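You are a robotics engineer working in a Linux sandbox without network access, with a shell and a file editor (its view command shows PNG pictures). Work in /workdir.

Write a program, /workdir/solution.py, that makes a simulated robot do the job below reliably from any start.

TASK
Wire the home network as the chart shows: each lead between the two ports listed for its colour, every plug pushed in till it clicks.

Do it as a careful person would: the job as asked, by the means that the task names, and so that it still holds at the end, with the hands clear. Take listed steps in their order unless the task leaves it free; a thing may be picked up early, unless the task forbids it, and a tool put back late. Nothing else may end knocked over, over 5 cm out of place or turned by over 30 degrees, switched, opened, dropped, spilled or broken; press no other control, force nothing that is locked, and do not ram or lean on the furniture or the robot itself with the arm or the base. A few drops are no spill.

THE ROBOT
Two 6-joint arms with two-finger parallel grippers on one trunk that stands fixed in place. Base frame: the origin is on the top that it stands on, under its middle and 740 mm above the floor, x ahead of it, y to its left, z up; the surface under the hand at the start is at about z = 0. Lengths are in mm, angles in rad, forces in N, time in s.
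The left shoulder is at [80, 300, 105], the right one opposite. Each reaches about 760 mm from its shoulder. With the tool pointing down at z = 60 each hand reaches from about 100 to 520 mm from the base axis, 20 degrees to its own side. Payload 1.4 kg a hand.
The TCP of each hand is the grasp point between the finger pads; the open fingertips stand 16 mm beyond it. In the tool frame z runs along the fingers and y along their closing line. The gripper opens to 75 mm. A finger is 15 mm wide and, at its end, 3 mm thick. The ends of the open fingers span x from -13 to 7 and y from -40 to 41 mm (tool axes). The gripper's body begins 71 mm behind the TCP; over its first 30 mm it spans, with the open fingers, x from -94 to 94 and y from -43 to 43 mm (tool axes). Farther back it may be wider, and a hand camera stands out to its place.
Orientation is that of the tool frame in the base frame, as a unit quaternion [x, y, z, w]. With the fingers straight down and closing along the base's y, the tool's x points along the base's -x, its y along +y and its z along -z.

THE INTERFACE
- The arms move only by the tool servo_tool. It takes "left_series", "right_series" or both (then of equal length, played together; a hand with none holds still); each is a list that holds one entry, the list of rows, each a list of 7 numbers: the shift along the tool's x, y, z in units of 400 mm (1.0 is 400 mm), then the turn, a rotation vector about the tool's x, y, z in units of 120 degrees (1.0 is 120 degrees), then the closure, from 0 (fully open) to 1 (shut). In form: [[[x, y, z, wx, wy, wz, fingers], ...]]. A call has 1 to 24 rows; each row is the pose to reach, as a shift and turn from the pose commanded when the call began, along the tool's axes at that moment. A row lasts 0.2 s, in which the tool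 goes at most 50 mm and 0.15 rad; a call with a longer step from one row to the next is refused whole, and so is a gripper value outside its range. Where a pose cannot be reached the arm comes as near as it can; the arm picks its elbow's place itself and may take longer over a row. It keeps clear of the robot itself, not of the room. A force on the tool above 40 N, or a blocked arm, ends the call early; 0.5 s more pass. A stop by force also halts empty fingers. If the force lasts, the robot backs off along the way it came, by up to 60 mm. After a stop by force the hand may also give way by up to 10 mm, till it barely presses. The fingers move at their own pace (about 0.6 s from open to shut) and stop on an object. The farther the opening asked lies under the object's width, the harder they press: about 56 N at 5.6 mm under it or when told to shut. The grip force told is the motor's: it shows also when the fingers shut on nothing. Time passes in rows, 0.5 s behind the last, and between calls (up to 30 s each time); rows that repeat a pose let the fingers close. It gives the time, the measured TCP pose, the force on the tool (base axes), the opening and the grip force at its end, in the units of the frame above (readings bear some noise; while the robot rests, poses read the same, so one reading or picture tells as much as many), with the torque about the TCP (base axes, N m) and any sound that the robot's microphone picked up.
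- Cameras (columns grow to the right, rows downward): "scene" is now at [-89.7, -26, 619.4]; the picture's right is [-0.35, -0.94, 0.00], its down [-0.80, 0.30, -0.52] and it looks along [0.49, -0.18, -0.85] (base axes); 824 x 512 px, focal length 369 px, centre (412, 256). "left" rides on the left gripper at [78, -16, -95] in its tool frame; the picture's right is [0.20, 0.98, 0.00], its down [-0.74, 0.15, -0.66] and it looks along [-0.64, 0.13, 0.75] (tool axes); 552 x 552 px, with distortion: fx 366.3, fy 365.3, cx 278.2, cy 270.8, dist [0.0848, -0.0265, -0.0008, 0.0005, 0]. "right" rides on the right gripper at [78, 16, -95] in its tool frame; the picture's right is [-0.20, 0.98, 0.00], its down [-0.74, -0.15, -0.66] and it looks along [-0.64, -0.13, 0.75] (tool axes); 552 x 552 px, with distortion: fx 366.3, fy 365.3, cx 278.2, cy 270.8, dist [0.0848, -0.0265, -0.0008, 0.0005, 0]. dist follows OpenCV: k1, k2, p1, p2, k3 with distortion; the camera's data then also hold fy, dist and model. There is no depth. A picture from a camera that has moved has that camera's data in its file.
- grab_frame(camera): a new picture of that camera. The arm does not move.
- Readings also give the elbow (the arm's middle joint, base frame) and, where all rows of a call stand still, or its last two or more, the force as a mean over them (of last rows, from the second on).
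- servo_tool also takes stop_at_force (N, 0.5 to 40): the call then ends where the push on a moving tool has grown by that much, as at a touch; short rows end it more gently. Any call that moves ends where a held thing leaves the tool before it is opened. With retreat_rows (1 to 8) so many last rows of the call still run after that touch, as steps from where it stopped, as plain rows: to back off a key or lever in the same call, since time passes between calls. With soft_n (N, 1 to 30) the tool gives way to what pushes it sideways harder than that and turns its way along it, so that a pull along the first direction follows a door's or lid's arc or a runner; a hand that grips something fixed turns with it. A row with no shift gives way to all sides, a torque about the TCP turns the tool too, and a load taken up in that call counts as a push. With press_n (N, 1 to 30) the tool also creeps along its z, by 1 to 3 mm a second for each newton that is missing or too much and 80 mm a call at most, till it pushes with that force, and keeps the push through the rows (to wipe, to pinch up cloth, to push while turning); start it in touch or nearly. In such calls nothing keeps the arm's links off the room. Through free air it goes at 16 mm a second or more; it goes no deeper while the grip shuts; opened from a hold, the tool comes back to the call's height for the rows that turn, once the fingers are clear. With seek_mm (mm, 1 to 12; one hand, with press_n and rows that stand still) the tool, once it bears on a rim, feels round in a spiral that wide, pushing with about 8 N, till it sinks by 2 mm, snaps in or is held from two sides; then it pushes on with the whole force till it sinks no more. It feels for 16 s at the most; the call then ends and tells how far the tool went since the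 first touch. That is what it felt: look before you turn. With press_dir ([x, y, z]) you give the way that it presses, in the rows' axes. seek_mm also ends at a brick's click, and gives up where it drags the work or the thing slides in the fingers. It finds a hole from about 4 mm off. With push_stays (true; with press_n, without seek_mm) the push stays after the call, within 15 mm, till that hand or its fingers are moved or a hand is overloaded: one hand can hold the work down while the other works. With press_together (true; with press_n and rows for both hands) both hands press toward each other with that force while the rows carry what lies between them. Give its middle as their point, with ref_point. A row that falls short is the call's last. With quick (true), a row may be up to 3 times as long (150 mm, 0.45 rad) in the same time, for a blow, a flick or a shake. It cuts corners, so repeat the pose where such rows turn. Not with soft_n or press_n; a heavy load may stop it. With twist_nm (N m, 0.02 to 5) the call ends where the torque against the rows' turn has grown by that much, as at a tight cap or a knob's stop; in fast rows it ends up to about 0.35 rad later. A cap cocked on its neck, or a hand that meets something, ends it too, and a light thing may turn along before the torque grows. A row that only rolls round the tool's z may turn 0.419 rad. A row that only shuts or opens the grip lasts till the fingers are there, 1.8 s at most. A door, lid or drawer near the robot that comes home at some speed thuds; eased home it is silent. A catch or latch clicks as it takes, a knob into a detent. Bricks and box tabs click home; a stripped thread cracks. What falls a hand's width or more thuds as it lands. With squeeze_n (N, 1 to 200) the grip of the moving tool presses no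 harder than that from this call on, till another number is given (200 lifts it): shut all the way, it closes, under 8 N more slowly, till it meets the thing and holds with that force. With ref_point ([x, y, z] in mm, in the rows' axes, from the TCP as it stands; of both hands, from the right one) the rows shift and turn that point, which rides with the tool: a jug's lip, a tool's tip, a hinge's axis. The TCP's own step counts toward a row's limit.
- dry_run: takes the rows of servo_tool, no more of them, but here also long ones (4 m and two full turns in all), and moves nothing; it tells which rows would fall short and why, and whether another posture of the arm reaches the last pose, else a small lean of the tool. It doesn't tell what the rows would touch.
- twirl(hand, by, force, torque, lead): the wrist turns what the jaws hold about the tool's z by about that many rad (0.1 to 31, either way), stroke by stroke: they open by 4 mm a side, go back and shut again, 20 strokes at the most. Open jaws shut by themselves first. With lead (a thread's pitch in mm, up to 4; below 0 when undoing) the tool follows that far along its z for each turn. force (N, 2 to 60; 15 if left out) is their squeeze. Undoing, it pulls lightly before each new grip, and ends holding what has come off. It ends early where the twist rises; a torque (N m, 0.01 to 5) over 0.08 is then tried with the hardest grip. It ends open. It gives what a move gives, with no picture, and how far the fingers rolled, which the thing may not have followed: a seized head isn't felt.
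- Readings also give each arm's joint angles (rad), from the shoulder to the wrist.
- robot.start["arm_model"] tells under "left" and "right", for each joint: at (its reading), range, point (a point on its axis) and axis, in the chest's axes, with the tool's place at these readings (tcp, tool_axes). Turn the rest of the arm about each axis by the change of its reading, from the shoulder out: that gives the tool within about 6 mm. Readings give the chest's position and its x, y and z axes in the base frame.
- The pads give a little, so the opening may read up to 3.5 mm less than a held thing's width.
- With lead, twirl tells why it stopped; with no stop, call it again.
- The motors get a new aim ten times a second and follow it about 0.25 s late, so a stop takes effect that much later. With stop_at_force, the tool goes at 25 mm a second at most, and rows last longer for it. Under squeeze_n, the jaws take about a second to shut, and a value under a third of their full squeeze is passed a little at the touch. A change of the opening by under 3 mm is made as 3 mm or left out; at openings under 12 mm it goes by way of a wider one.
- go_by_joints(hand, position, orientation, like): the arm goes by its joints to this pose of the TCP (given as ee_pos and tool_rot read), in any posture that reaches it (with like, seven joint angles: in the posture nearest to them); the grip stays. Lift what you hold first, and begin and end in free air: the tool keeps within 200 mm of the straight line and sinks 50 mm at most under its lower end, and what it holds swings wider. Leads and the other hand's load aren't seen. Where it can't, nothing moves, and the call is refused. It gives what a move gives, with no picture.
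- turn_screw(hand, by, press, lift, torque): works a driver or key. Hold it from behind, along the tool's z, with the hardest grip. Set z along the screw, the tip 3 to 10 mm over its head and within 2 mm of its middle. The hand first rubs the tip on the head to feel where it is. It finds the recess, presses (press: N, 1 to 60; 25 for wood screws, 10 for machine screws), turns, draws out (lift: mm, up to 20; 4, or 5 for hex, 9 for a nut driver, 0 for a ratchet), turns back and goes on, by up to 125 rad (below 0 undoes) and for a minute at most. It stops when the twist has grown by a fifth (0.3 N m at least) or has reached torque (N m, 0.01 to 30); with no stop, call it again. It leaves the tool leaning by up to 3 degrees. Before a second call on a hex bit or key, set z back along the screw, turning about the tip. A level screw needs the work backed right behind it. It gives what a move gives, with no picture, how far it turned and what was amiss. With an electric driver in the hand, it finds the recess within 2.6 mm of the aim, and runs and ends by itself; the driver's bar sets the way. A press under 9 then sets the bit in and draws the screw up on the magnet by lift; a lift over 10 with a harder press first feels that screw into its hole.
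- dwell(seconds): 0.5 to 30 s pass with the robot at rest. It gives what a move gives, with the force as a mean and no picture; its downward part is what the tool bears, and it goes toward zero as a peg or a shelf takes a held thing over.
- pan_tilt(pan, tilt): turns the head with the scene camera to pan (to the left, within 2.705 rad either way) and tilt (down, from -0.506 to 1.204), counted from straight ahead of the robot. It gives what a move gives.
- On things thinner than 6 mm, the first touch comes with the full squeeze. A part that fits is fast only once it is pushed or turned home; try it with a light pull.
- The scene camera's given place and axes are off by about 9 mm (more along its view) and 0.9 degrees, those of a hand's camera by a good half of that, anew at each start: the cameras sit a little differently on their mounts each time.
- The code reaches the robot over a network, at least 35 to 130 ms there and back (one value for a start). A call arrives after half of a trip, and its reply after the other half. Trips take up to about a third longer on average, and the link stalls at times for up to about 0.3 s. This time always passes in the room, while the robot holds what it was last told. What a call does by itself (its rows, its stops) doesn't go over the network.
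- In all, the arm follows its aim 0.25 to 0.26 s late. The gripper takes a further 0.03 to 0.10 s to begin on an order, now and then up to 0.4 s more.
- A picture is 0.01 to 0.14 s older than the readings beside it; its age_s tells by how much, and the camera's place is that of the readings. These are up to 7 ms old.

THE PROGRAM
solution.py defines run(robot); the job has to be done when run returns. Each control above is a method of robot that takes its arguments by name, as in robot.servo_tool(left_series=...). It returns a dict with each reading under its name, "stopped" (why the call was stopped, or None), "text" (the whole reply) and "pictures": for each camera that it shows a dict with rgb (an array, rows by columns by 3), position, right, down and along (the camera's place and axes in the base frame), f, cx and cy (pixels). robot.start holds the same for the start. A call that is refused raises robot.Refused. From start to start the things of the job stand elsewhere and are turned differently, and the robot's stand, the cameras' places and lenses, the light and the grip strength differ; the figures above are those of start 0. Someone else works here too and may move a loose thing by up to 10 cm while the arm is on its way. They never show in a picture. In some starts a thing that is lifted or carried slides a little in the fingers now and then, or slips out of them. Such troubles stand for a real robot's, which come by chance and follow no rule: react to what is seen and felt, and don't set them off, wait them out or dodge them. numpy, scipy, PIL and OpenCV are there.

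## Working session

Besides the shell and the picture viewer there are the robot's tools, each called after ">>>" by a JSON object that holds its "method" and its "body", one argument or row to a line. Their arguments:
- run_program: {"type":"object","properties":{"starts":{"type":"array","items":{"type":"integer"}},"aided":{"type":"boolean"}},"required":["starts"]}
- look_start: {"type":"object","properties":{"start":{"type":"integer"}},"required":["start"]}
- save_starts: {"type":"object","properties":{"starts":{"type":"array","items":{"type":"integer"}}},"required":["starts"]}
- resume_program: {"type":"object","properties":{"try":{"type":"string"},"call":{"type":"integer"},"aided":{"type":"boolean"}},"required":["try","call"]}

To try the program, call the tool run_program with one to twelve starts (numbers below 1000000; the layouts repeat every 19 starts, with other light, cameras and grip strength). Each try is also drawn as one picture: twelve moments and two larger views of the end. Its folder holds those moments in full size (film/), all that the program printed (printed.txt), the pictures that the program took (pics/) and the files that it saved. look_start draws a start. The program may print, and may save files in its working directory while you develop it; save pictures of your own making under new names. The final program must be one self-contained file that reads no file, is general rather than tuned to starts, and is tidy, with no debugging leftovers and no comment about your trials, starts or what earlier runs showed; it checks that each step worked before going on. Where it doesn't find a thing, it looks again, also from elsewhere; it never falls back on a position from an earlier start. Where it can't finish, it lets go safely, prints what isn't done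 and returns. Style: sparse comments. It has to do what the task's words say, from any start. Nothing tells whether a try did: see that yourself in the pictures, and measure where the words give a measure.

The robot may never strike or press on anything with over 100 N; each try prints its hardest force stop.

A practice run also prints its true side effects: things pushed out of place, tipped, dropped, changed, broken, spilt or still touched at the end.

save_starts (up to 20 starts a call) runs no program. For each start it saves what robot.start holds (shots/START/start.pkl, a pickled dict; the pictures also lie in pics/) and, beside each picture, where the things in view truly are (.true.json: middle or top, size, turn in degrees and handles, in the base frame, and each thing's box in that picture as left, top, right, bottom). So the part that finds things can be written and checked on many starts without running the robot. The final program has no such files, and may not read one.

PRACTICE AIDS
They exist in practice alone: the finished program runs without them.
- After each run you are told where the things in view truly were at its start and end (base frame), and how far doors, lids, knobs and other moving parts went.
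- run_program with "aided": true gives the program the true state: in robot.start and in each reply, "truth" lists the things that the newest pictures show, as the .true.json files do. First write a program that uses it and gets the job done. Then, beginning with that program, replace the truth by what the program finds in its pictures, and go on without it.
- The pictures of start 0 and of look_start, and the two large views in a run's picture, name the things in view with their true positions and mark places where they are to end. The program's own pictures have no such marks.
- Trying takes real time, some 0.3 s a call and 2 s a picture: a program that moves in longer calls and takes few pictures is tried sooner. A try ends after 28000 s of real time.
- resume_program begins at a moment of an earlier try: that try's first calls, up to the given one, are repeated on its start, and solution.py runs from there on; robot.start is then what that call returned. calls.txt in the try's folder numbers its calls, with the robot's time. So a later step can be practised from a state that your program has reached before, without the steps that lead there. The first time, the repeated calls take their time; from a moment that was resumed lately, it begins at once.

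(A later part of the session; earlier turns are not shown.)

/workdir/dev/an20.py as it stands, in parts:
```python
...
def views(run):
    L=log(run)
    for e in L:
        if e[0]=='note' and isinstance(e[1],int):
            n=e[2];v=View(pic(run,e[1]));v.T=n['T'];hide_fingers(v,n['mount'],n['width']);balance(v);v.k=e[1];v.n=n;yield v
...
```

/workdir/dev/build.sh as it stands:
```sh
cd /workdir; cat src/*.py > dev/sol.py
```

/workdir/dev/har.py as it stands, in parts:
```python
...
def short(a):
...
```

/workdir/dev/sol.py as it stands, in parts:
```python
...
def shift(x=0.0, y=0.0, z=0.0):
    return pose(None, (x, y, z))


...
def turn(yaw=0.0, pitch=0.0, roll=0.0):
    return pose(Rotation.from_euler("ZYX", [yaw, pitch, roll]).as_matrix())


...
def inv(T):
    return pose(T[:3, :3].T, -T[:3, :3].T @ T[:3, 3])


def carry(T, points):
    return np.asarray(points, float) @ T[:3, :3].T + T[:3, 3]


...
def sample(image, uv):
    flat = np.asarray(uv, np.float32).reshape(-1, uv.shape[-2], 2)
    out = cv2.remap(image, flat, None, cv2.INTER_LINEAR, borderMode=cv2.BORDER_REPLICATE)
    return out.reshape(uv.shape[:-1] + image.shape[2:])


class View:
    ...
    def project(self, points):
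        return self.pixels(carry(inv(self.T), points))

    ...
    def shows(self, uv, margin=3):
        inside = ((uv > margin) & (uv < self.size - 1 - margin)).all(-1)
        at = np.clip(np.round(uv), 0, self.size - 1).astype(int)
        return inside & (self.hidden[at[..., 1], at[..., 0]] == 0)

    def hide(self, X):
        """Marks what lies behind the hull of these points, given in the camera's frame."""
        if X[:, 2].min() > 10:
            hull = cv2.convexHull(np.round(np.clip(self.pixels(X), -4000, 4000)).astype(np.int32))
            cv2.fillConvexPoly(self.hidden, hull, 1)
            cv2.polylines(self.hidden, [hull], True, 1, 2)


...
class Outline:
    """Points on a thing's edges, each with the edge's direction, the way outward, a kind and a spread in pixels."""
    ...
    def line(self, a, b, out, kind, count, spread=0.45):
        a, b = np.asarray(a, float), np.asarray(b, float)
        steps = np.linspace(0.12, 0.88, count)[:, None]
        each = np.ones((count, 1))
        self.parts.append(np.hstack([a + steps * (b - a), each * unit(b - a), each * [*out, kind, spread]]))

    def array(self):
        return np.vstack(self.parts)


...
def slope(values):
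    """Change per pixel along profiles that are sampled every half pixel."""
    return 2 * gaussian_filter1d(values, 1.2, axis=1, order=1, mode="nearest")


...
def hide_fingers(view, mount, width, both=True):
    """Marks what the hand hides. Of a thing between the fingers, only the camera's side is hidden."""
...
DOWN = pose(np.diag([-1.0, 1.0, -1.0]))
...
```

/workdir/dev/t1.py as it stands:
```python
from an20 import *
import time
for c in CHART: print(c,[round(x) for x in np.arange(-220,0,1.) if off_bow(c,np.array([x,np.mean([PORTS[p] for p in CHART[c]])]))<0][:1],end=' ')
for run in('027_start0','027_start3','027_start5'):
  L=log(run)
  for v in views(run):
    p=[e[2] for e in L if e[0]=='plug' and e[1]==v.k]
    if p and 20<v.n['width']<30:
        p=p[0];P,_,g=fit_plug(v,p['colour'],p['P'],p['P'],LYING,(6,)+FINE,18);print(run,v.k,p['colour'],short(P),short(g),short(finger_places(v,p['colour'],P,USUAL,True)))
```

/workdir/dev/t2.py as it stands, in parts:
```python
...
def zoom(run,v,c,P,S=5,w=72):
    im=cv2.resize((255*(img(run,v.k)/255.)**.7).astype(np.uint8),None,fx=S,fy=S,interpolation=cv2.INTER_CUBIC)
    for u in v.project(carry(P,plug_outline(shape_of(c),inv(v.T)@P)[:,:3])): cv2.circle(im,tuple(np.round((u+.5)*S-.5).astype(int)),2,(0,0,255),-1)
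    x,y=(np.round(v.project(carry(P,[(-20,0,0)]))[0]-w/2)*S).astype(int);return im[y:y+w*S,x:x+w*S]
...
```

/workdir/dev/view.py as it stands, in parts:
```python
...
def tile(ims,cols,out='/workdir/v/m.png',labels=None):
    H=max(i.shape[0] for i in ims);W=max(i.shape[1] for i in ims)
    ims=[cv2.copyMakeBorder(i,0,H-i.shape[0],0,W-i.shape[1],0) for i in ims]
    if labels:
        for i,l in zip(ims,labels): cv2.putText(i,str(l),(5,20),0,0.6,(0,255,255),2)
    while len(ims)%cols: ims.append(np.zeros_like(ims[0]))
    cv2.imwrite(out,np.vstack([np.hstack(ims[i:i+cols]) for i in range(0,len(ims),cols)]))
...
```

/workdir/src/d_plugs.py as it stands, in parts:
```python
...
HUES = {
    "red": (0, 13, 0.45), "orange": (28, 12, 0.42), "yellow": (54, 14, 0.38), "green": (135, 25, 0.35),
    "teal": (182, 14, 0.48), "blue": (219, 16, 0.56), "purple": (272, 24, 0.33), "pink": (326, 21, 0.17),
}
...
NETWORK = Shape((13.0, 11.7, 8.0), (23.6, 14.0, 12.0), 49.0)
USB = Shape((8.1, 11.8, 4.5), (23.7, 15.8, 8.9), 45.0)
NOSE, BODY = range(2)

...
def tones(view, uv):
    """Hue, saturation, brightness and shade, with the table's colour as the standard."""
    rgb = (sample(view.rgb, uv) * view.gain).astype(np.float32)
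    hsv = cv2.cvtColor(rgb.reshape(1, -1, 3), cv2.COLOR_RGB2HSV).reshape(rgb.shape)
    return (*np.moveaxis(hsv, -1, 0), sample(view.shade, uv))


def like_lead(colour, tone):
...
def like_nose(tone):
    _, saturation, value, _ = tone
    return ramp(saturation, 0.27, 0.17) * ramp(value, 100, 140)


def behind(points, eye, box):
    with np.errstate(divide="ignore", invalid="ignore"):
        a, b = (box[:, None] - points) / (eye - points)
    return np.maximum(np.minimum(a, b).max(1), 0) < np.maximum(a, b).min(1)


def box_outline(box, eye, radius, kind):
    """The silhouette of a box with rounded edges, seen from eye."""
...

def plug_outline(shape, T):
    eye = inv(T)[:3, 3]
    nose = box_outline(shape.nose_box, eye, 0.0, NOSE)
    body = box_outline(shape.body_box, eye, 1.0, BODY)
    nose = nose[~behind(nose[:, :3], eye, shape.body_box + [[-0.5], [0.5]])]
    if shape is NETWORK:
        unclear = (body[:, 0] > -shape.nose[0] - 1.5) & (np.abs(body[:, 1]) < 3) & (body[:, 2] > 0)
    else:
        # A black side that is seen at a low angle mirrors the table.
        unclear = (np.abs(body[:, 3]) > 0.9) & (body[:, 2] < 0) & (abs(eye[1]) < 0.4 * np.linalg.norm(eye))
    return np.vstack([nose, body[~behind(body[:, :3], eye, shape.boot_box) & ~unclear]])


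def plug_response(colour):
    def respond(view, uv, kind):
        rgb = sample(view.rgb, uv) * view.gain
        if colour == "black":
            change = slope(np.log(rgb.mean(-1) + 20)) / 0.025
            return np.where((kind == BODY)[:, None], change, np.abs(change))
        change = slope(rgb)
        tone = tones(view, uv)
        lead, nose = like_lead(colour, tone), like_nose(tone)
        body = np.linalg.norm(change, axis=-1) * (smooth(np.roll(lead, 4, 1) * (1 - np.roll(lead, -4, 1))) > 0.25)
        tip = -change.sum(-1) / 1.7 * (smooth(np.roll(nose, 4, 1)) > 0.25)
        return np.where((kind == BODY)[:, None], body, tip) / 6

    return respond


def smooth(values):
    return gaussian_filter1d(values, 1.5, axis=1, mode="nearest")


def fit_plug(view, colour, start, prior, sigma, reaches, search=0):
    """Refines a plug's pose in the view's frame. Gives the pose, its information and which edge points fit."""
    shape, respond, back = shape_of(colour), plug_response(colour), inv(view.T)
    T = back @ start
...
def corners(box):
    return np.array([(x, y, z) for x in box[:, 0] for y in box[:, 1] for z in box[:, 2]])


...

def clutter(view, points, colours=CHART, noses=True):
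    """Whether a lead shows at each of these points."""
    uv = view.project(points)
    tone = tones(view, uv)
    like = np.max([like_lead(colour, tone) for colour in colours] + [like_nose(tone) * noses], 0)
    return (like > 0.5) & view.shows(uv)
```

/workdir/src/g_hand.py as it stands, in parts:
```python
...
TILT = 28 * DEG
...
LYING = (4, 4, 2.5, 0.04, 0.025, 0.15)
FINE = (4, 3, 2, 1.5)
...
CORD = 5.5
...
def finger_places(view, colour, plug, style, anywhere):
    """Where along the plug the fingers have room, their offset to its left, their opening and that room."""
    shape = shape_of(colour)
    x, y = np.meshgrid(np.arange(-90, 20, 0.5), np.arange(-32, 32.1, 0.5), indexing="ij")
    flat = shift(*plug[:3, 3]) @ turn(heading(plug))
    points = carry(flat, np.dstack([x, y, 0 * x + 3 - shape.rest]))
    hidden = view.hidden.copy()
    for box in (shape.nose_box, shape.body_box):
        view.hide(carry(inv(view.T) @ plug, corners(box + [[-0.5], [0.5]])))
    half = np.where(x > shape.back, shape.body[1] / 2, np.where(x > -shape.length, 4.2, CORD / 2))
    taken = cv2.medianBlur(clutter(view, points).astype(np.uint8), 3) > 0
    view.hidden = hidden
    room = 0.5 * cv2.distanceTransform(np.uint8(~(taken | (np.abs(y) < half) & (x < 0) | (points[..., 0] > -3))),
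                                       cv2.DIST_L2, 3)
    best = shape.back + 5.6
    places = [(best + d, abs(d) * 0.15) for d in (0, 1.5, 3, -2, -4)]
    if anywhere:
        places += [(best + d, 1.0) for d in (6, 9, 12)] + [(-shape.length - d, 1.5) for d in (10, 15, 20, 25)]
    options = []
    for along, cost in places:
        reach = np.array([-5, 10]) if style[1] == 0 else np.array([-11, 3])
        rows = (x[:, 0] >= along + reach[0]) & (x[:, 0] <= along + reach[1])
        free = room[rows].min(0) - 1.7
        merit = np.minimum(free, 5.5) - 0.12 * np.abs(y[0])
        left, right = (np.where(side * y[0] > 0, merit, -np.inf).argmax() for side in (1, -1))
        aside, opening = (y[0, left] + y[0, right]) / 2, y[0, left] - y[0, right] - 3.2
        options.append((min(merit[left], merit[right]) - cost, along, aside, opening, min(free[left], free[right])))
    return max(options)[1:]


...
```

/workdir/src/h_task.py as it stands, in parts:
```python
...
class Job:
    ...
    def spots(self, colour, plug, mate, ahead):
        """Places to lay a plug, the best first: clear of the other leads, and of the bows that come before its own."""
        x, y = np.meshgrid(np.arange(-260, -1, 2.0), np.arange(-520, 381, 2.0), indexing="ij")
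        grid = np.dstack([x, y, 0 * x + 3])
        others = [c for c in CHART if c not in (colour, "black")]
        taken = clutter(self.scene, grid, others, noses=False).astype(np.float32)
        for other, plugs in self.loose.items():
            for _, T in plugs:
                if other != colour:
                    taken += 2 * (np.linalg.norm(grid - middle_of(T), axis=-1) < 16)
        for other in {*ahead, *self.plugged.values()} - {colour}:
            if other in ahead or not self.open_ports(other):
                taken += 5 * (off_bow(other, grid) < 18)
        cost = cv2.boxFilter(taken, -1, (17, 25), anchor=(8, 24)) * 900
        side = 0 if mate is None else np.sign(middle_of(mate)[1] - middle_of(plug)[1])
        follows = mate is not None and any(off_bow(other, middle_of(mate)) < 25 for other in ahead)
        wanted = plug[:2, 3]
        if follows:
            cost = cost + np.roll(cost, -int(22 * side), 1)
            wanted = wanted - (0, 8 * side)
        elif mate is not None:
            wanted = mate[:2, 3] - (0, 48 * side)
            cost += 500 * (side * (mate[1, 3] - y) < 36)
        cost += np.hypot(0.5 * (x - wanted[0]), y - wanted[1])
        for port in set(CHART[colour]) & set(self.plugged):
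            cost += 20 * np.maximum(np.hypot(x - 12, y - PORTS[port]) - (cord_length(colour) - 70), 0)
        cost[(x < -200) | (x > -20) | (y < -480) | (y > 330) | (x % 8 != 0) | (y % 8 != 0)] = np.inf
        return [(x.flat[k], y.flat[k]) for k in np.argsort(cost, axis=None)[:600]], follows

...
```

View /workdir/v/m.png

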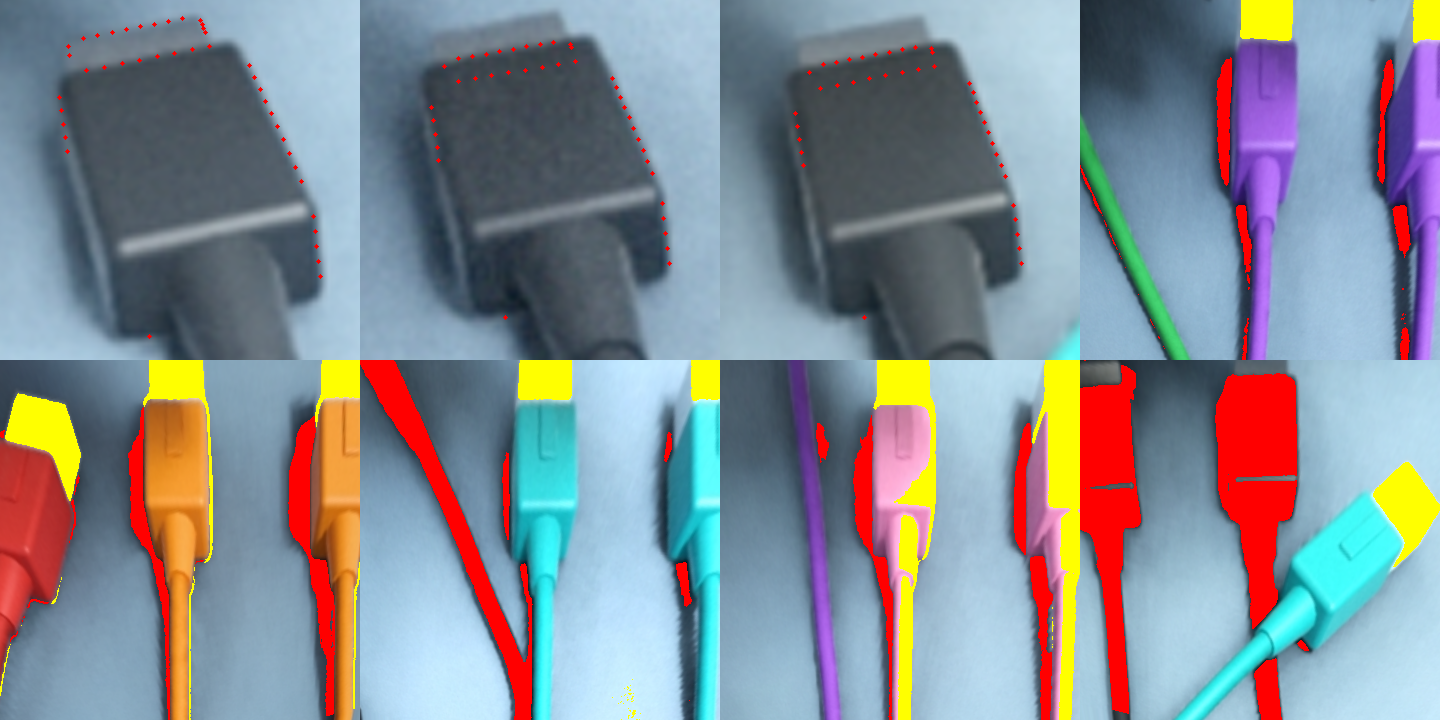

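```bash
cd /workdir && python3 - <<'EOF'
s=open('src/d_plugs.py').read()
old=s[s.index("def plug_outline"):s.index("def smooth")]
new='''def plug_outline(shape, T):
    eye = inv(T)[:3, 3]
    body = box_outline(shape.body_box, eye, 1.0, BODY)
    body = body[~behind(body[:, :3], eye, shape.boot_box)]
    if shape is NETWORK:
        nose = box_outline(shape.nose_box, eye, 0.0, NOSE)
        latch = (body[:, 0] > -shape.nose[0] - 1.5) & (np.abs(body[:, 1]) < 3) & (body[:, 2] > 0)
        return np.vstack([nose[~behind(nose[:, :3], eye, shape.body_box + [[-0.5], [0.5]])], body[~latch]])
    # A black side that is seen at a low angle mirrors the table, and the top's rear edge gleams.
    _, wide, high = shape.body_box[1]
    low = (np.abs(body[:, 3]) > 0.9) & (body[:, 2] < 0) & (abs(eye[1]) < 0.4 * np.linalg.norm(eye))
    body[low, 2], body[low, 10] = high - 1.2, 0.9
    gleam = Outline()
    gleam.line((shape.back + 0.4, -wide, high - 0.2), (shape.back + 0.4, wide, high - 0.2), (1, 0, 1), GLEAM, 8, 0.7)
    return np.vstack([body, gleam.array()]) if eye[0] < shape.back else body


def plug_response(colour):
    def respond(view, uv, kind):
        rgb = sample(view.rgb, uv) * view.gain
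        if colour == "black":
            light = np.log(rgb.mean(-1) + 20)
            ridge = smooth(light) - np.maximum(np.roll(smooth(light), 5, 1), np.roll(smooth(light), -5, 1))
            dark = np.roll(smooth(light), 4, 1) < np.percentile(light, 15) + 0.35
            return np.where((kind == BODY)[:, None], slope(light) * dark / 0.025, ridge / 0.04)
        change = slope(rgb)
        tone = tones(view, uv)
        lead, nose = like_lead(colour, tone), like_nose(tone)
        body = np.linalg.norm(change, axis=-1) * (smooth(np.roll(lead, 4, 1) * (1 - np.roll(lead, -4, 1))) > 0.25)
        tip = -change.sum(-1) / 1.7 * (smooth(np.roll(nose, 4, 1)) > 0.25)
        return np.where((kind == BODY)[:, None], body, tip) / 6

    return respond


'''
s=s.replace(old,new).replace("NOSE, BODY = range(2)","NOSE, BODY, GLEAM = range(3)")
s=s[:s.index("def clutter")]+'''def clutter(view, points, colours):
    """Whether a lead of these colours shows at each of these points."""
    uv = view.project(points)
    tone = tones(view, uv)
    like = [like_nose(tone) if colour == "white" else like_lead(colour, tone) for colour in colours]
    return (np.max(like, 0) > 0.5) & view.shows(uv)


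def disc(radius):
    return cv2.getStructuringElement(cv2.MORPH_ELLIPSE, (2 * radius + 1,) * 2)
'''
open('src/d_plugs.py','w').write(s)
s=open('src/g_hand.py').read()
old=s[s.index("    hidden = view.hidden.copy()"):s.index("    best = shape.back + 5.6\n")]
new='''    half = np.where(x > shape.back, shape.body[1] / 2, np.where(x > -shape.length, 4.2, CORD / 2))
    own = (np.abs(y) < half) & (x < 0)
    hidden = view.hidden.copy()
    for box in (shape.nose_box, shape.body_box):
        view.hide(carry(inv(view.T) @ plug, corners(box + [[-0.5], [0.5]])))
    bright, white, black = (np.uint8(clutter(view, points, colours)) for colours in (HUES, ["white"], ["black"]))
    view.hidden = hidden
    # What is dark right beside a lead is its shadow.
    black &= 1 - cv2.dilate(bright | white | own, disc(11))
    taken = cv2.medianBlur(bright, 3) | cv2.morphologyEx(white | black, cv2.MORPH_OPEN, disc(2))
    room = 0.5 * cv2.distanceTransform(np.uint8(~(own | (taken > 0) | (points[..., 0] > -3))), cv2.DIST_L2, 3)
'''
s=s.replace(old,new)
s=s.replace("merit = np.minimum(free, 5.5) - 0.12 * np.abs(y[0])","merit = np.minimum(free, 5.5) - 0.12 * (np.abs(y[0]) - half[rows].max())")
open('src/g_hand.py','w').write(s)
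s=open('src/h_task.py').read()
s=s.replace("clutter(self.scene, grid, others, noses=False)","clutter(self.scene, grid, others)")
open('src/h_task.py','w').write(s)
EOF
sh dev/build.sh; cd dev; python3 t1.py | cut -c1-110; cat > t3.py <<'EOF'
from t2 import *
ims=[]
for run in('027_start0','027_start3','027_start5'):
  L=log(run)
  for v in views(run):
    p=[e[2] for e in L if e[0]=='plug' and e[1]==v.k and e[2]['colour']=='black']
    if not p: continue
    hide_fingers(v,v.n['mount'],v.n['width'],False);tool=v.T@inv(v.n['mount'])
    if v.n['width']>20: P,_,g=fit_plug(v,'black',p[0]['P'],p[0]['P'],LYING,(6,)+FINE,18)
    else: P,_,g=fit_plug(v,'black',p[0]['P'],p[0]['P'],(3,.5,3,.01,.01,.01),(6,)+FINE,10)
    print(run,v.k,short(P),short(g),short(turn(0,-TILT)@DOWN@shift(-5,0,-16)@inv(tool)@P));ims.append(zoom(run,v,'black',P,4,84))
tile(ims,5)
EOF
python3 t3.py
```

```text
red [-154] yellow [-155] green [-140] orange [-161] blue [-140] pink [-140] purple [-171] teal [-140] black [-
027_start0 55 orange <-4.9 15.6 6.0 | -10 -1 1> 53/53 (-31.00,0.00,24.80,5.46)
027_start0 88 purple <-43.2 -175.0 4.3 | 1 -2 -0> 52/53 (-31.00,0.00,24.80,5.46)
027_start0 106 green <-9.5 -102.6 5.5 | 25 -2 -1> 54/54 (-31.00,0.00,24.80,5.46)
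027_start0 124 teal <-122.6 -426.0 4.3 | -3 -2 -1> 52/54 (-19.00,0.00,24.80,5.27)
027_start0 169 black <-33.9 -364.6 2.3 | 3 -0 0> 44/47 (-26.20,0.00,26.80,5.46)
027_start3 26 orange <-19.6 116.0 9.5 | 12 -8 0> 55/56 (-19.00,0.00,24.80,5.15)
027_start3 65 pink <-146.7 -266.8 3.3 | -9 -2 -2> 47/53 (-31.00,0.00,24.80,5.46)
027_start3 83 purple <-43.6 -173.5 4.7 | 1 -2 -0> 52/53 (-31.00,0.00,24.80,5.46)
027_start3 101 green <-81.7 -119.5 3.9 | 6 -2 -2> 51/53 (-31.00,0.00,24.80,5.46)
027_start3 119 teal <-103.9 -410.2 3.5 | 15 -2 -0> 52/53 (-31.00,0.00,24.80,5.46)
027_start3 164 black <-55.2 -367.6 1.3 | -6 -1 -0> 45/47 (-26.20,0.00,26.80,5.46)
027_start5 26 orange <-64.8 127.0 6.0 | -0 -2 0> 53/54 (-31.00,0.00,24.80,5.46)
027_start5 73 pink <-114.4 -257.7 5.8 | -8 -2 -1> 48/54 (-31.00,-0.75,23.30,4.03)
027_start5 91 purple <-30.3 -197.9 5.2 | -4 -2 0> 53/54 (-31.00,0.00,24.80,5.46)
027_start5 109 green <-86.9 -95.5 4.5 | 24 -2 -1> 53/54 (-31.00,0.00,24.80,5.46)
027_start5 127 teal <-24.6 -455.0 5.8 | -5 -2 0> 53/54 (-31.00,0.00,24.80,5.46)
027_start5 157 black <-31.8 -365.1 1.9 | -8 -0 -2> 47/48 (-23.20,0.25,26.30,4.94)
027_start5 203 teal <-118.4 -238.2 6.2 | -117 -0 2> 14/55 (-31.00,-7.50,39.80,5.46)
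027_start0 169 <-33.9 -364.6 2.3 | 3 -0 0> 44/47 <27.4 0.1 -27.0 | 1 -1 0>
027_start0 174 <-40.3 -364.7 5.1 | 3 1 0> 21/32 <19.5 -0.3 4.2 | 0 1 0>
027_start0 180 <-19.1 -470.5 29.2 | -0 -1 0> 17/32 <19.8 -0.3 4.0 | 0 1 0>
027_start3 164 <-55.2 -367.6 1.3 | -6 -1 -0> 45/47 <30.2 -0.8 -27.2 | 0 -1 -0>
027_start3 169 <-62.0 -365.1 4.4 | -6 1 0> 26/32 <21.1 0.7 4.2 | -1 1 -0>
027_start3 175 <-18.3 -470.2 30.1 | -0 -1 0> 23/32 <18.8 -0.3 5.1 | -1 1 -0>
027_start5 157 <-31.8 -365.1 1.9 | -8 -0 -2> 47/48 <29.6 -0.0 -28.1 | -0 -1 -2>
027_start5 162 <-34.4 -364.0 3.4 | -7 1 0> 19/32 <24.5 0.6 2.4 | 1 1 0>
027_start5 168 <-10.1 -466.0 28.6 | -0 3 1> 16/32 <24.8 0.6 1.8 | 1 4 0>
```

View /workdir/v/m.png

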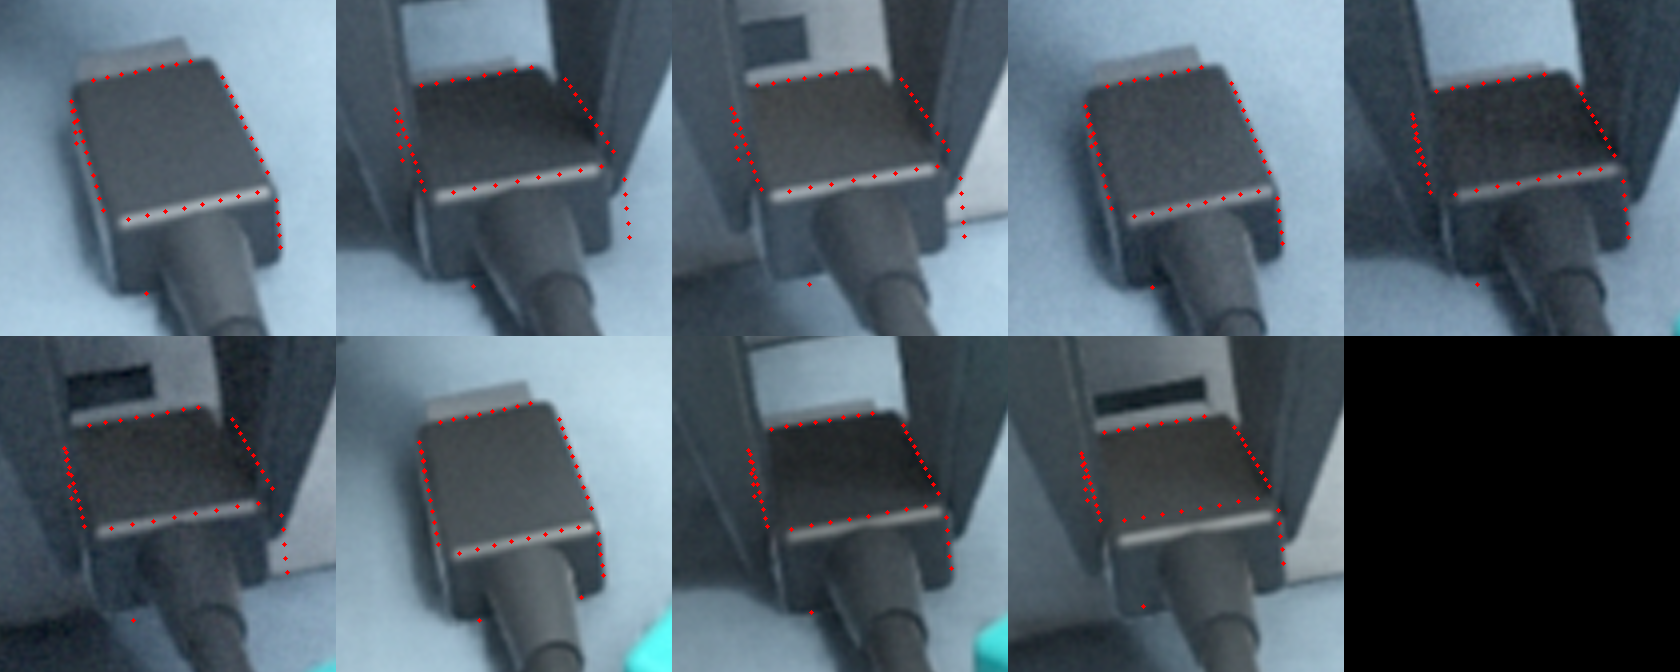

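```bash
cd /workdir && wc -l src/*.py && cat src/a_geom.py src/b_edges.py
```

```text
  148 src/a_geom.py
  203 src/b_edges.py
   56 src/c_fingers.py
  244 src/d_plugs.py
   39 src/e_kin.py
  191 src/f_arm.py
  248 src/g_hand.py
  265 src/h_task.py
 1394 total
"""Wires the home network: nine leads, each between the two ports that the chart lists.

Lengths are in mm. Poses are 4x4 matrices. The row frame stands on the table under the middle
of the switch's face: x into the devices, y to the left, z up. A plug's frame is at the tip of
its nose: x the way it points, z toward its latch.
"""
import cv2
import numpy as np
from scipy.ndimage import gaussian_filter1d
from scipy.spatial.transform import Rotation

CHART = {
    "red": ("modem LAN", "firewall WAN"),
    "yellow": ("firewall LAN", "switch 1"),
    "green": ("switch 3", "panel B"),
    "orange": ("switch 4", "panel A"),
    "blue": ("switch 5", "panel D"),
    "pink": ("switch 6", "panel E"),
    "purple": ("switch 7", "panel C"),
    "teal": ("switch 8", "server LAN"),
    "black": ("server USB", "backup USB"),
}

# The equipment: each port's y, and each device's left and right y, height and colour.
PORTS = {
    "modem LAN": 289.8, "firewall WAN": 215.4, "firewall LAN": 179.1,
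    **{f"switch {i + 1}": 109.2 - 31.2 * i for i in range(8)},
    **{f"panel {c}": -173.0 - 31.2 * i for i, c in enumerate("ABCDE")},
    "server LAN": -360.8, "server USB": -397.1, "backup USB": -467.8,
}
DEVICES = {
    "modem": (322.8, 256.0, 54.4, (215, 215, 215)),
    "firewall": (245.9, 147.9, 54.4, (190, 35, 35)),
    "switch": (137.7, -138.0, 54.3, (30, 70, 160)),
    "panel": (-148.3, -322.6, 54.3, (30, 30, 32)),
    "server": (-332.9, -425.0, 83.2, (115, 120, 128)),
    "backup": (-435.6, -499.0, 54.1, (200, 200, 205)),
}
PORT_Z = 27.5
PORT_FRAME = (18.7, 16.8)
PORT_HOLE = {False: (13.0, 9.0), True: (13.1, 5.5)}

DEG = np.pi / 180


def unit(v):
    v = np.asarray(v, float)
    return v / np.maximum(np.linalg.norm(v, axis=-1, keepdims=True), 1e-12)


def pose(rot=None, pos=(0, 0, 0)):
    T = np.eye(4)
    if rot is not None:
        T[:3, :3] = rot
    T[:3, 3] = pos
    return T


def shift(x=0.0, y=0.0, z=0.0):
    return pose(None, (x, y, z))


def twist(v):
    """The pose of a six-vector: shift, then rotation vector."""
    return pose(cv2.Rodrigues(np.asarray(v[3:6], float))[0], v[:3])


def untwist(T):
    return np.r_[T[:3, 3], Rotation.from_matrix(T[:3, :3]).as_rotvec()]


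def turn(yaw=0.0, pitch=0.0, roll=0.0):
    return pose(Rotation.from_euler("ZYX", [yaw, pitch, roll]).as_matrix())


def angles(T):
    return Rotation.from_matrix(T[:3, :3]).as_euler("ZYX")


def inv(T):
    return pose(T[:3, :3].T, -T[:3, :3].T @ T[:3, 3])


def carry(T, points):
    return np.asarray(points, float) @ T[:3, :3].T + T[:3, 3]


def wrap(a):
    return (a + np.pi) % (2 * np.pi) - np.pi


def sample(image, uv):
    flat = np.asarray(uv, np.float32).reshape(-1, uv.shape[-2], 2)
    out = cv2.remap(image, flat, None, cv2.INTER_LINEAR, borderMode=cv2.BORDER_REPLICATE)
    return out.reshape(uv.shape[:-1] + image.shape[2:])


class View:
    """A picture, turned upright, with its lens and the camera's pose in the frame in use."""

    def __init__(self, picture):
        self.rgb = np.asarray(picture["rgb"])
        self.size = np.array(self.rgb.shape[1::-1])
        self.focal = np.array([picture["f"], picture.get("fy", picture["f"])], float)
        self.centre = np.array([picture["cx"], picture["cy"]], float)
        self.dist = np.array(picture.get("dist", np.zeros(5)), float)
        axes = np.array([picture["right"], picture["down"], picture["along"]], float).T
        self.on_hand = "dist" in picture
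        if self.on_hand:
            self.rgb = self.rgb[::-1, ::-1]
            self.centre = self.size - 1 - self.centre
            self.dist = self.dist * [1, 1, -1, -1, 1]
            axes = axes * [-1, -1, 1]
        self.rgb = np.ascontiguousarray(self.rgb, np.float32)
        self.told = pose(Rotation.from_matrix(axes).as_matrix(), picture["position"])
        self.T = self.told
        self.hidden = np.zeros(self.rgb.shape[:2], np.uint8)

    def pixels(self, X):
        depth = np.maximum(X[..., 2], 1.0)
        x, y = X[..., 0] / depth, X[..., 1] / depth
        k1, k2, p1, p2, k3 = self.dist
        r2 = np.minimum(x * x + y * y, 1.6)
        gain = 1 + r2 * (k1 + r2 * (k2 + r2 * k3))
        u = x * gain + 2 * p1 * x * y + p2 * (r2 + 2 * x * x)
        v = y * gain + 2 * p2 * x * y + p1 * (r2 + 2 * y * y)
        return np.stack([u, v], -1) * self.focal + self.centre

    def project(self, points):
        return self.pixels(carry(inv(self.T), points))

    def on_plane(self, uv, z):
        K = np.array([[self.focal[0], 0, self.centre[0]], [0, self.focal[1], self.centre[1]], [0, 0, 1]])
        xy = cv2.undistortPoints(np.asarray(uv, float).reshape(-1, 1, 2), K, self.dist)[:, 0]
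        rays = np.c_[xy, np.ones(len(xy))] @ self.T[:3, :3].T
        return self.T[:3, 3] + rays * ((z - self.T[2, 3]) / np.minimum(rays[:, 2], -1e-3))[:, None]

    def shows(self, uv, margin=3):
        inside = ((uv > margin) & (uv < self.size - 1 - margin)).all(-1)
        at = np.clip(np.round(uv), 0, self.size - 1).astype(int)
        return inside & (self.hidden[at[..., 1], at[..., 0]] == 0)

    def hide(self, X):
        """Marks what lies behind the hull of these points, given in the camera's frame."""
        if X[:, 2].min() > 10:
            hull = cv2.convexHull(np.round(np.clip(self.pixels(X), -4000, 4000)).astype(np.int32))
            cv2.fillConvexPoly(self.hidden, hull, 1)
            cv2.polylines(self.hidden, [hull], True, 1, 2)


# ---------------------------------------------------------------- fitting outlines to a picture

class Outline:
    """Points on a thing's edges, each with the edge's direction, the way outward, a kind and a spread in pixels."""

    def __init__(self):
        self.parts = []

    def line(self, a, b, out, kind, count, spread=0.45):
        a, b = np.asarray(a, float), np.asarray(b, float)
        steps = np.linspace(0.12, 0.88, count)[:, None]
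        each = np.ones((count, 1))
        self.parts.append(np.hstack([a + steps * (b - a), each * unit(b - a), each * [*out, kind, spread]]))

    def array(self):
        return np.vstack(self.parts)


def across(view, T, edges):
    """Where the edge points fall in the picture, and the outward normals there."""
    uv = view.pixels(carry(T, edges[:, :3]))
    along = view.pixels(carry(T, edges[:, :3] + 0.1 * edges[:, 3:6])) - uv
    out = view.pixels(carry(T, edges[:, :3] + 0.1 * edges[:, 6:9])) - uv
    normal = unit(along[:, ::-1] * [1, -1])
    return uv, normal * np.where((normal * out).sum(1) < 0, -1, 1)[:, None]


def fit_outline(view, T, outline, respond, prior, sigma, reaches, pivot):
    """Refines T (thing to camera) by its edges.

    The prior pose has the spread sigma (or that covariance) about pivot, a frame of the thing.
    Gives the pose, its information about pivot, the edge points in view and which of them fit.
    """
    back = inv(pivot)
    weight = np.linalg.inv(sigma if np.ndim(sigma) == 2 else np.diag(np.square(sigma)))
    x = untwist(inv(prior @ pivot) @ T @ pivot)
    info, edges, good = weight, np.zeros((0, 11)), np.zeros(0, bool)
    for reach in reaches:
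        edges = outline(T)
        uv, normal = across(view, T, edges)
        seen = view.shows(uv) & view.shows(uv + 2 * normal) & view.shows(uv - 2 * normal)
        edges, uv, normal = edges[seen], uv[seen], normal[seen]
        good = np.zeros(len(edges), bool)
        if len(edges) < 6:
            break
        steps = np.arange(-reach - 3, reach + 3.01, 0.5)
        strength = respond(view, uv[:, None] + normal[:, None] * steps[:, None], edges[:, 9].astype(int))
        strength, steps = strength[:, 5:-5], steps[5:-5]
        peak = (strength[:, 1:-1] >= strength[:, :-2]) & (strength[:, 1:-1] > strength[:, 2:])
        merit = peak * strength[:, 1:-1] * np.exp(-0.5 * (steps[1:-1] / reach) ** 2)
        k, rows = merit.argmax(1) + 1, np.arange(len(edges))
        a, b, c = strength[rows, k - 1], strength[rows, k], strength[rows, k + 1]
        found = (merit.max(1) > 0) & (b > 1)
        offset = steps[k] + 0.25 * np.clip((a - c) / np.minimum(a - 2 * b + c, -1e-9), -1, 1)
        target = (uv * normal).sum(1) + offset

        def misfit(v):
            return (view.pixels(carry(prior @ pivot @ twist(v) @ back, edges[:, :3])) * normal).sum(1) - target

        r = misfit(x)
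        J = np.array([(misfit(x + 1e-4 * e) - r) / 1e-4 for e in np.eye(6)]).T
        dx = np.zeros(6)
        for scale in np.geomspace(reach, max(0.5, reach / 4), 6):
            w = found * np.minimum(b / 3, 1) / (1 + ((r + J @ dx) / scale) ** 2) ** 2 / edges[:, 10] ** 2
            info = J.T @ (J * w[:, None]) + weight
            dx = -np.linalg.solve(info, J.T @ (w * r) + weight @ x)
        x = x + dx
        good = found & (np.abs(r + J @ dx) < 0.9)
        T = prior @ pivot @ twist(x) @ back
    return T, info, edges, good


def best_shift(view, T, edges, respond, reach):
    """T, shifted across the picture by up to so many pixels to where its edges show best."""
    uv, normal = across(view, T, edges)
    seen = view.shows(uv)
    if seen.sum() < 6:
        return T
    edges, uv, normal = edges[seen], uv[seen], normal[seen]
    far = np.ceil(1.5 * reach) + 3
    steps = np.arange(-far, far + 0.01, 0.5)
    strength = np.tanh(respond(view, uv[:, None] + normal[:, None] * steps[:, None], edges[:, 9].astype(int)) / 3)
    strength = gaussian_filter1d(np.maximum(strength, 0), 2, axis=1) / edges[:, 10:]
    moves = np.mgrid[-reach:reach + 1, -reach:reach + 1].reshape(2, -1).T
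    at = np.round(2 * (normal @ moves.T + far)).astype(int)
    score = np.take_along_axis(strength, at, 1).sum(0) * (1 - 0.12 * (moves ** 2).sum(1) / reach ** 2)
    return shift(*moves[score.argmax()] * np.median(carry(T, edges[:, :3])[:, 2]) / view.focal) @ T


def slope(values):
    """Change per pixel along profiles that are sampled every half pixel."""
    return 2 * gaussian_filter1d(values, 1.2, axis=1, order=1, mode="nearest")


# ---------------------------------------------------------------- the row of devices

HOLE, FRAME, CASE = range(3)


def row_outline():
    o = Outline()
    for name, y in PORTS.items():
        shapes = [(HOLE, PORT_HOLE["USB" in name])]
        if name.split()[0] not in ("modem", "backup"):
            shapes.append((FRAME, PORT_FRAME))
        for kind, (w, h) in shapes:
            for s in (-1, 1):
                z = PORT_Z + s * h / 2
                o.line((0, y - w / 2, z), (0, y + w / 2, z), (0, 0, s), kind, 5)
                side = y + s * w / 2
                o.line((0, side, PORT_Z - h / 2), (0, side, PORT_Z + h / 2), (0, s, 0), kind, 4)
    for left, right, height, _ in DEVICES.values():
        count = int((left - right) / 9)
        o.line((0, left + 3, height), (0, right - 3, height), (0, 0, 1), CASE, count, 2.0)
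        o.line((0, left + 3, 1), (0, right - 3, 1), (0, 0, -1), CASE, count, 2.0)
        o.line((0, left, 0), (0, left, height), (0, 1, 0), CASE, 7, 1.5)
        o.line((0, right, 0), (0, right, height), (0, -1, 0), CASE, 7, 1.5)
    return o.array()


ROW_EDGES = row_outline()


def row_response(view, uv, kind):
    rgb = sample(view.rgb, uv)
    port = slope(np.log(rgb.mean(-1) + 25)) * np.where(kind == HOLE, 1, -1)[:, None]
    return np.where((kind == CASE)[:, None], np.linalg.norm(slope(np.log(rgb + 25)), axis=-1) / 1.4, port) / 0.035


def face_features(rgb):
    light = cv2.GaussianBlur(np.log(rgb.mean(-1) + 25), (0, 0), 0.9)
    dz, dy = np.gradient(light)
    share = rgb / (rgb.sum(-1, keepdims=True) + 30)
    red = np.clip((share[..., 0] - 0.4) / 0.12, 0, 1)
    blue = np.clip((share[..., 2] - 0.45) / 0.08, 0, 1)
    return np.dstack([np.tanh(dy * 8), np.tanh(dz * 8), 0.3 * (2 * red - 1), 0.3 * (2 * blue - 1)]).astype(np.float32)


def face_template():
    """The row's face at 1 mm a pixel, from y = 340 and z = 60 on."""
    image = np.full((240, 3440, 3), (70, 85, 100), np.float32)

    def paint(y, z, w, h, colour):
        corner = np.round(4 * np.array([340.5 - y - w / 2, 60.5 - z - h / 2])).astype(int)
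        image[max(corner[1], 0):corner[1] + round(4 * h), corner[0]:corner[0] + round(4 * w)] = colour

    for left, right, height, colour in DEVICES.values():
        paint((left + right) / 2, 35, left - right, 70, colour)
    for name, y in PORTS.items():
        paint(y, PORT_Z, *PORT_FRAME, (170, 175, 180))
        paint(y, PORT_Z, *PORT_HOLE["USB" in name], (30, 32, 35))
    return face_features(cv2.resize(image, None, fx=0.25, fy=0.25, interpolation=cv2.INTER_AREA))


FACE = face_template()


def search_row(view, guesses, reach):
    """Camera poses in the row frame, the best first, from guesses shifted in y and z."""
    z, y = np.meshgrid(np.arange(60 + reach[1], -reach[1], -1.0), np.arange(340 + reach[0], -520 - reach[0], -1.0),
                       indexing="ij")
    grid = np.dstack([0 * y, y, z])
    found = []
    for T in guesses:
        X = carry(inv(T), grid)
        uv = view.pixels(X)
        valid = view.shows(uv) & (X[..., 2] > 40)
        score = cv2.matchTemplate(face_features(sample(view.rgb, uv)) * valid[..., None], FACE, cv2.TM_CCORR)
        for _ in range(2):
            _, top, _, (du, dv) = cv2.minMaxLoc(score)
            found.append((top, shift(0, du - reach[0], dv - reach[1]) @ T))
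            score[:, max(du - 15, 0):du + 16] = -np.inf
    return [T for _, T in sorted(found, key=lambda pair: -pair[0])]


def fit_row(view, start, prior, sigma, pivot, reaches, search=0):
    """The camera pose in the row frame, by the row's edges. Pivot is a frame of the camera."""
    near = carry(inv(start), ROW_EDGES[:, :3])[:, 2] > 40
    sideways = (start[1, 3] - ROW_EDGES[:, 1]) * ROW_EDGES[:, 7] > 0
    edges = ROW_EDGES[near & ~(sideways & (ROW_EDGES[:, 9] == CASE))]
    T = best_shift(view, inv(start), edges, row_response, search) if search else inv(start)
    T, info, edges, good = fit_outline(view, T, lambda T: edges, row_response, inv(prior), sigma, reaches, prior @ pivot)
    return inv(T), info, good[edges[:, 9] != CASE], good[edges[:, 9] == CASE]


def row_agreement(view, T):
    """How well the picture matches the row's face, seen from the camera pose T."""
    z, y = np.meshgrid(np.arange(60, 0, -1.0), np.arange(340, -520, -1.0), indexing="ij")
    X = carry(inv(T), np.dstack([0 * y, y, z]))
    uv = view.pixels(X)
    valid = (view.shows(uv) & (X[..., 2] > 40))[..., None]
    seen, known = face_features(sample(view.rgb, uv)) * valid, FACE * valid
    return (seen * known).sum() / (np.linalg.norm(seen) * np.linalg.norm(known) + 1e-6)


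def find_row(view, guesses, reach, tries):
    """The camera pose in the row frame and its agreement, where the guesses are rough."""
    fits = [fit_row(view, T, T, [15, 15, 15, 0.03, 0.02, 0.04], inv(T), [5, 4, 3, 2, 2, 1.5] if view.on_hand
                    else [2, 2, 2, 1.5, 1.5])[0] for T in search_row(view, guesses, reach)[:tries]]
    scores = [row_agreement(view, T) for T in fits]
    return fits[int(np.argmax(scores))], max(scores)
```

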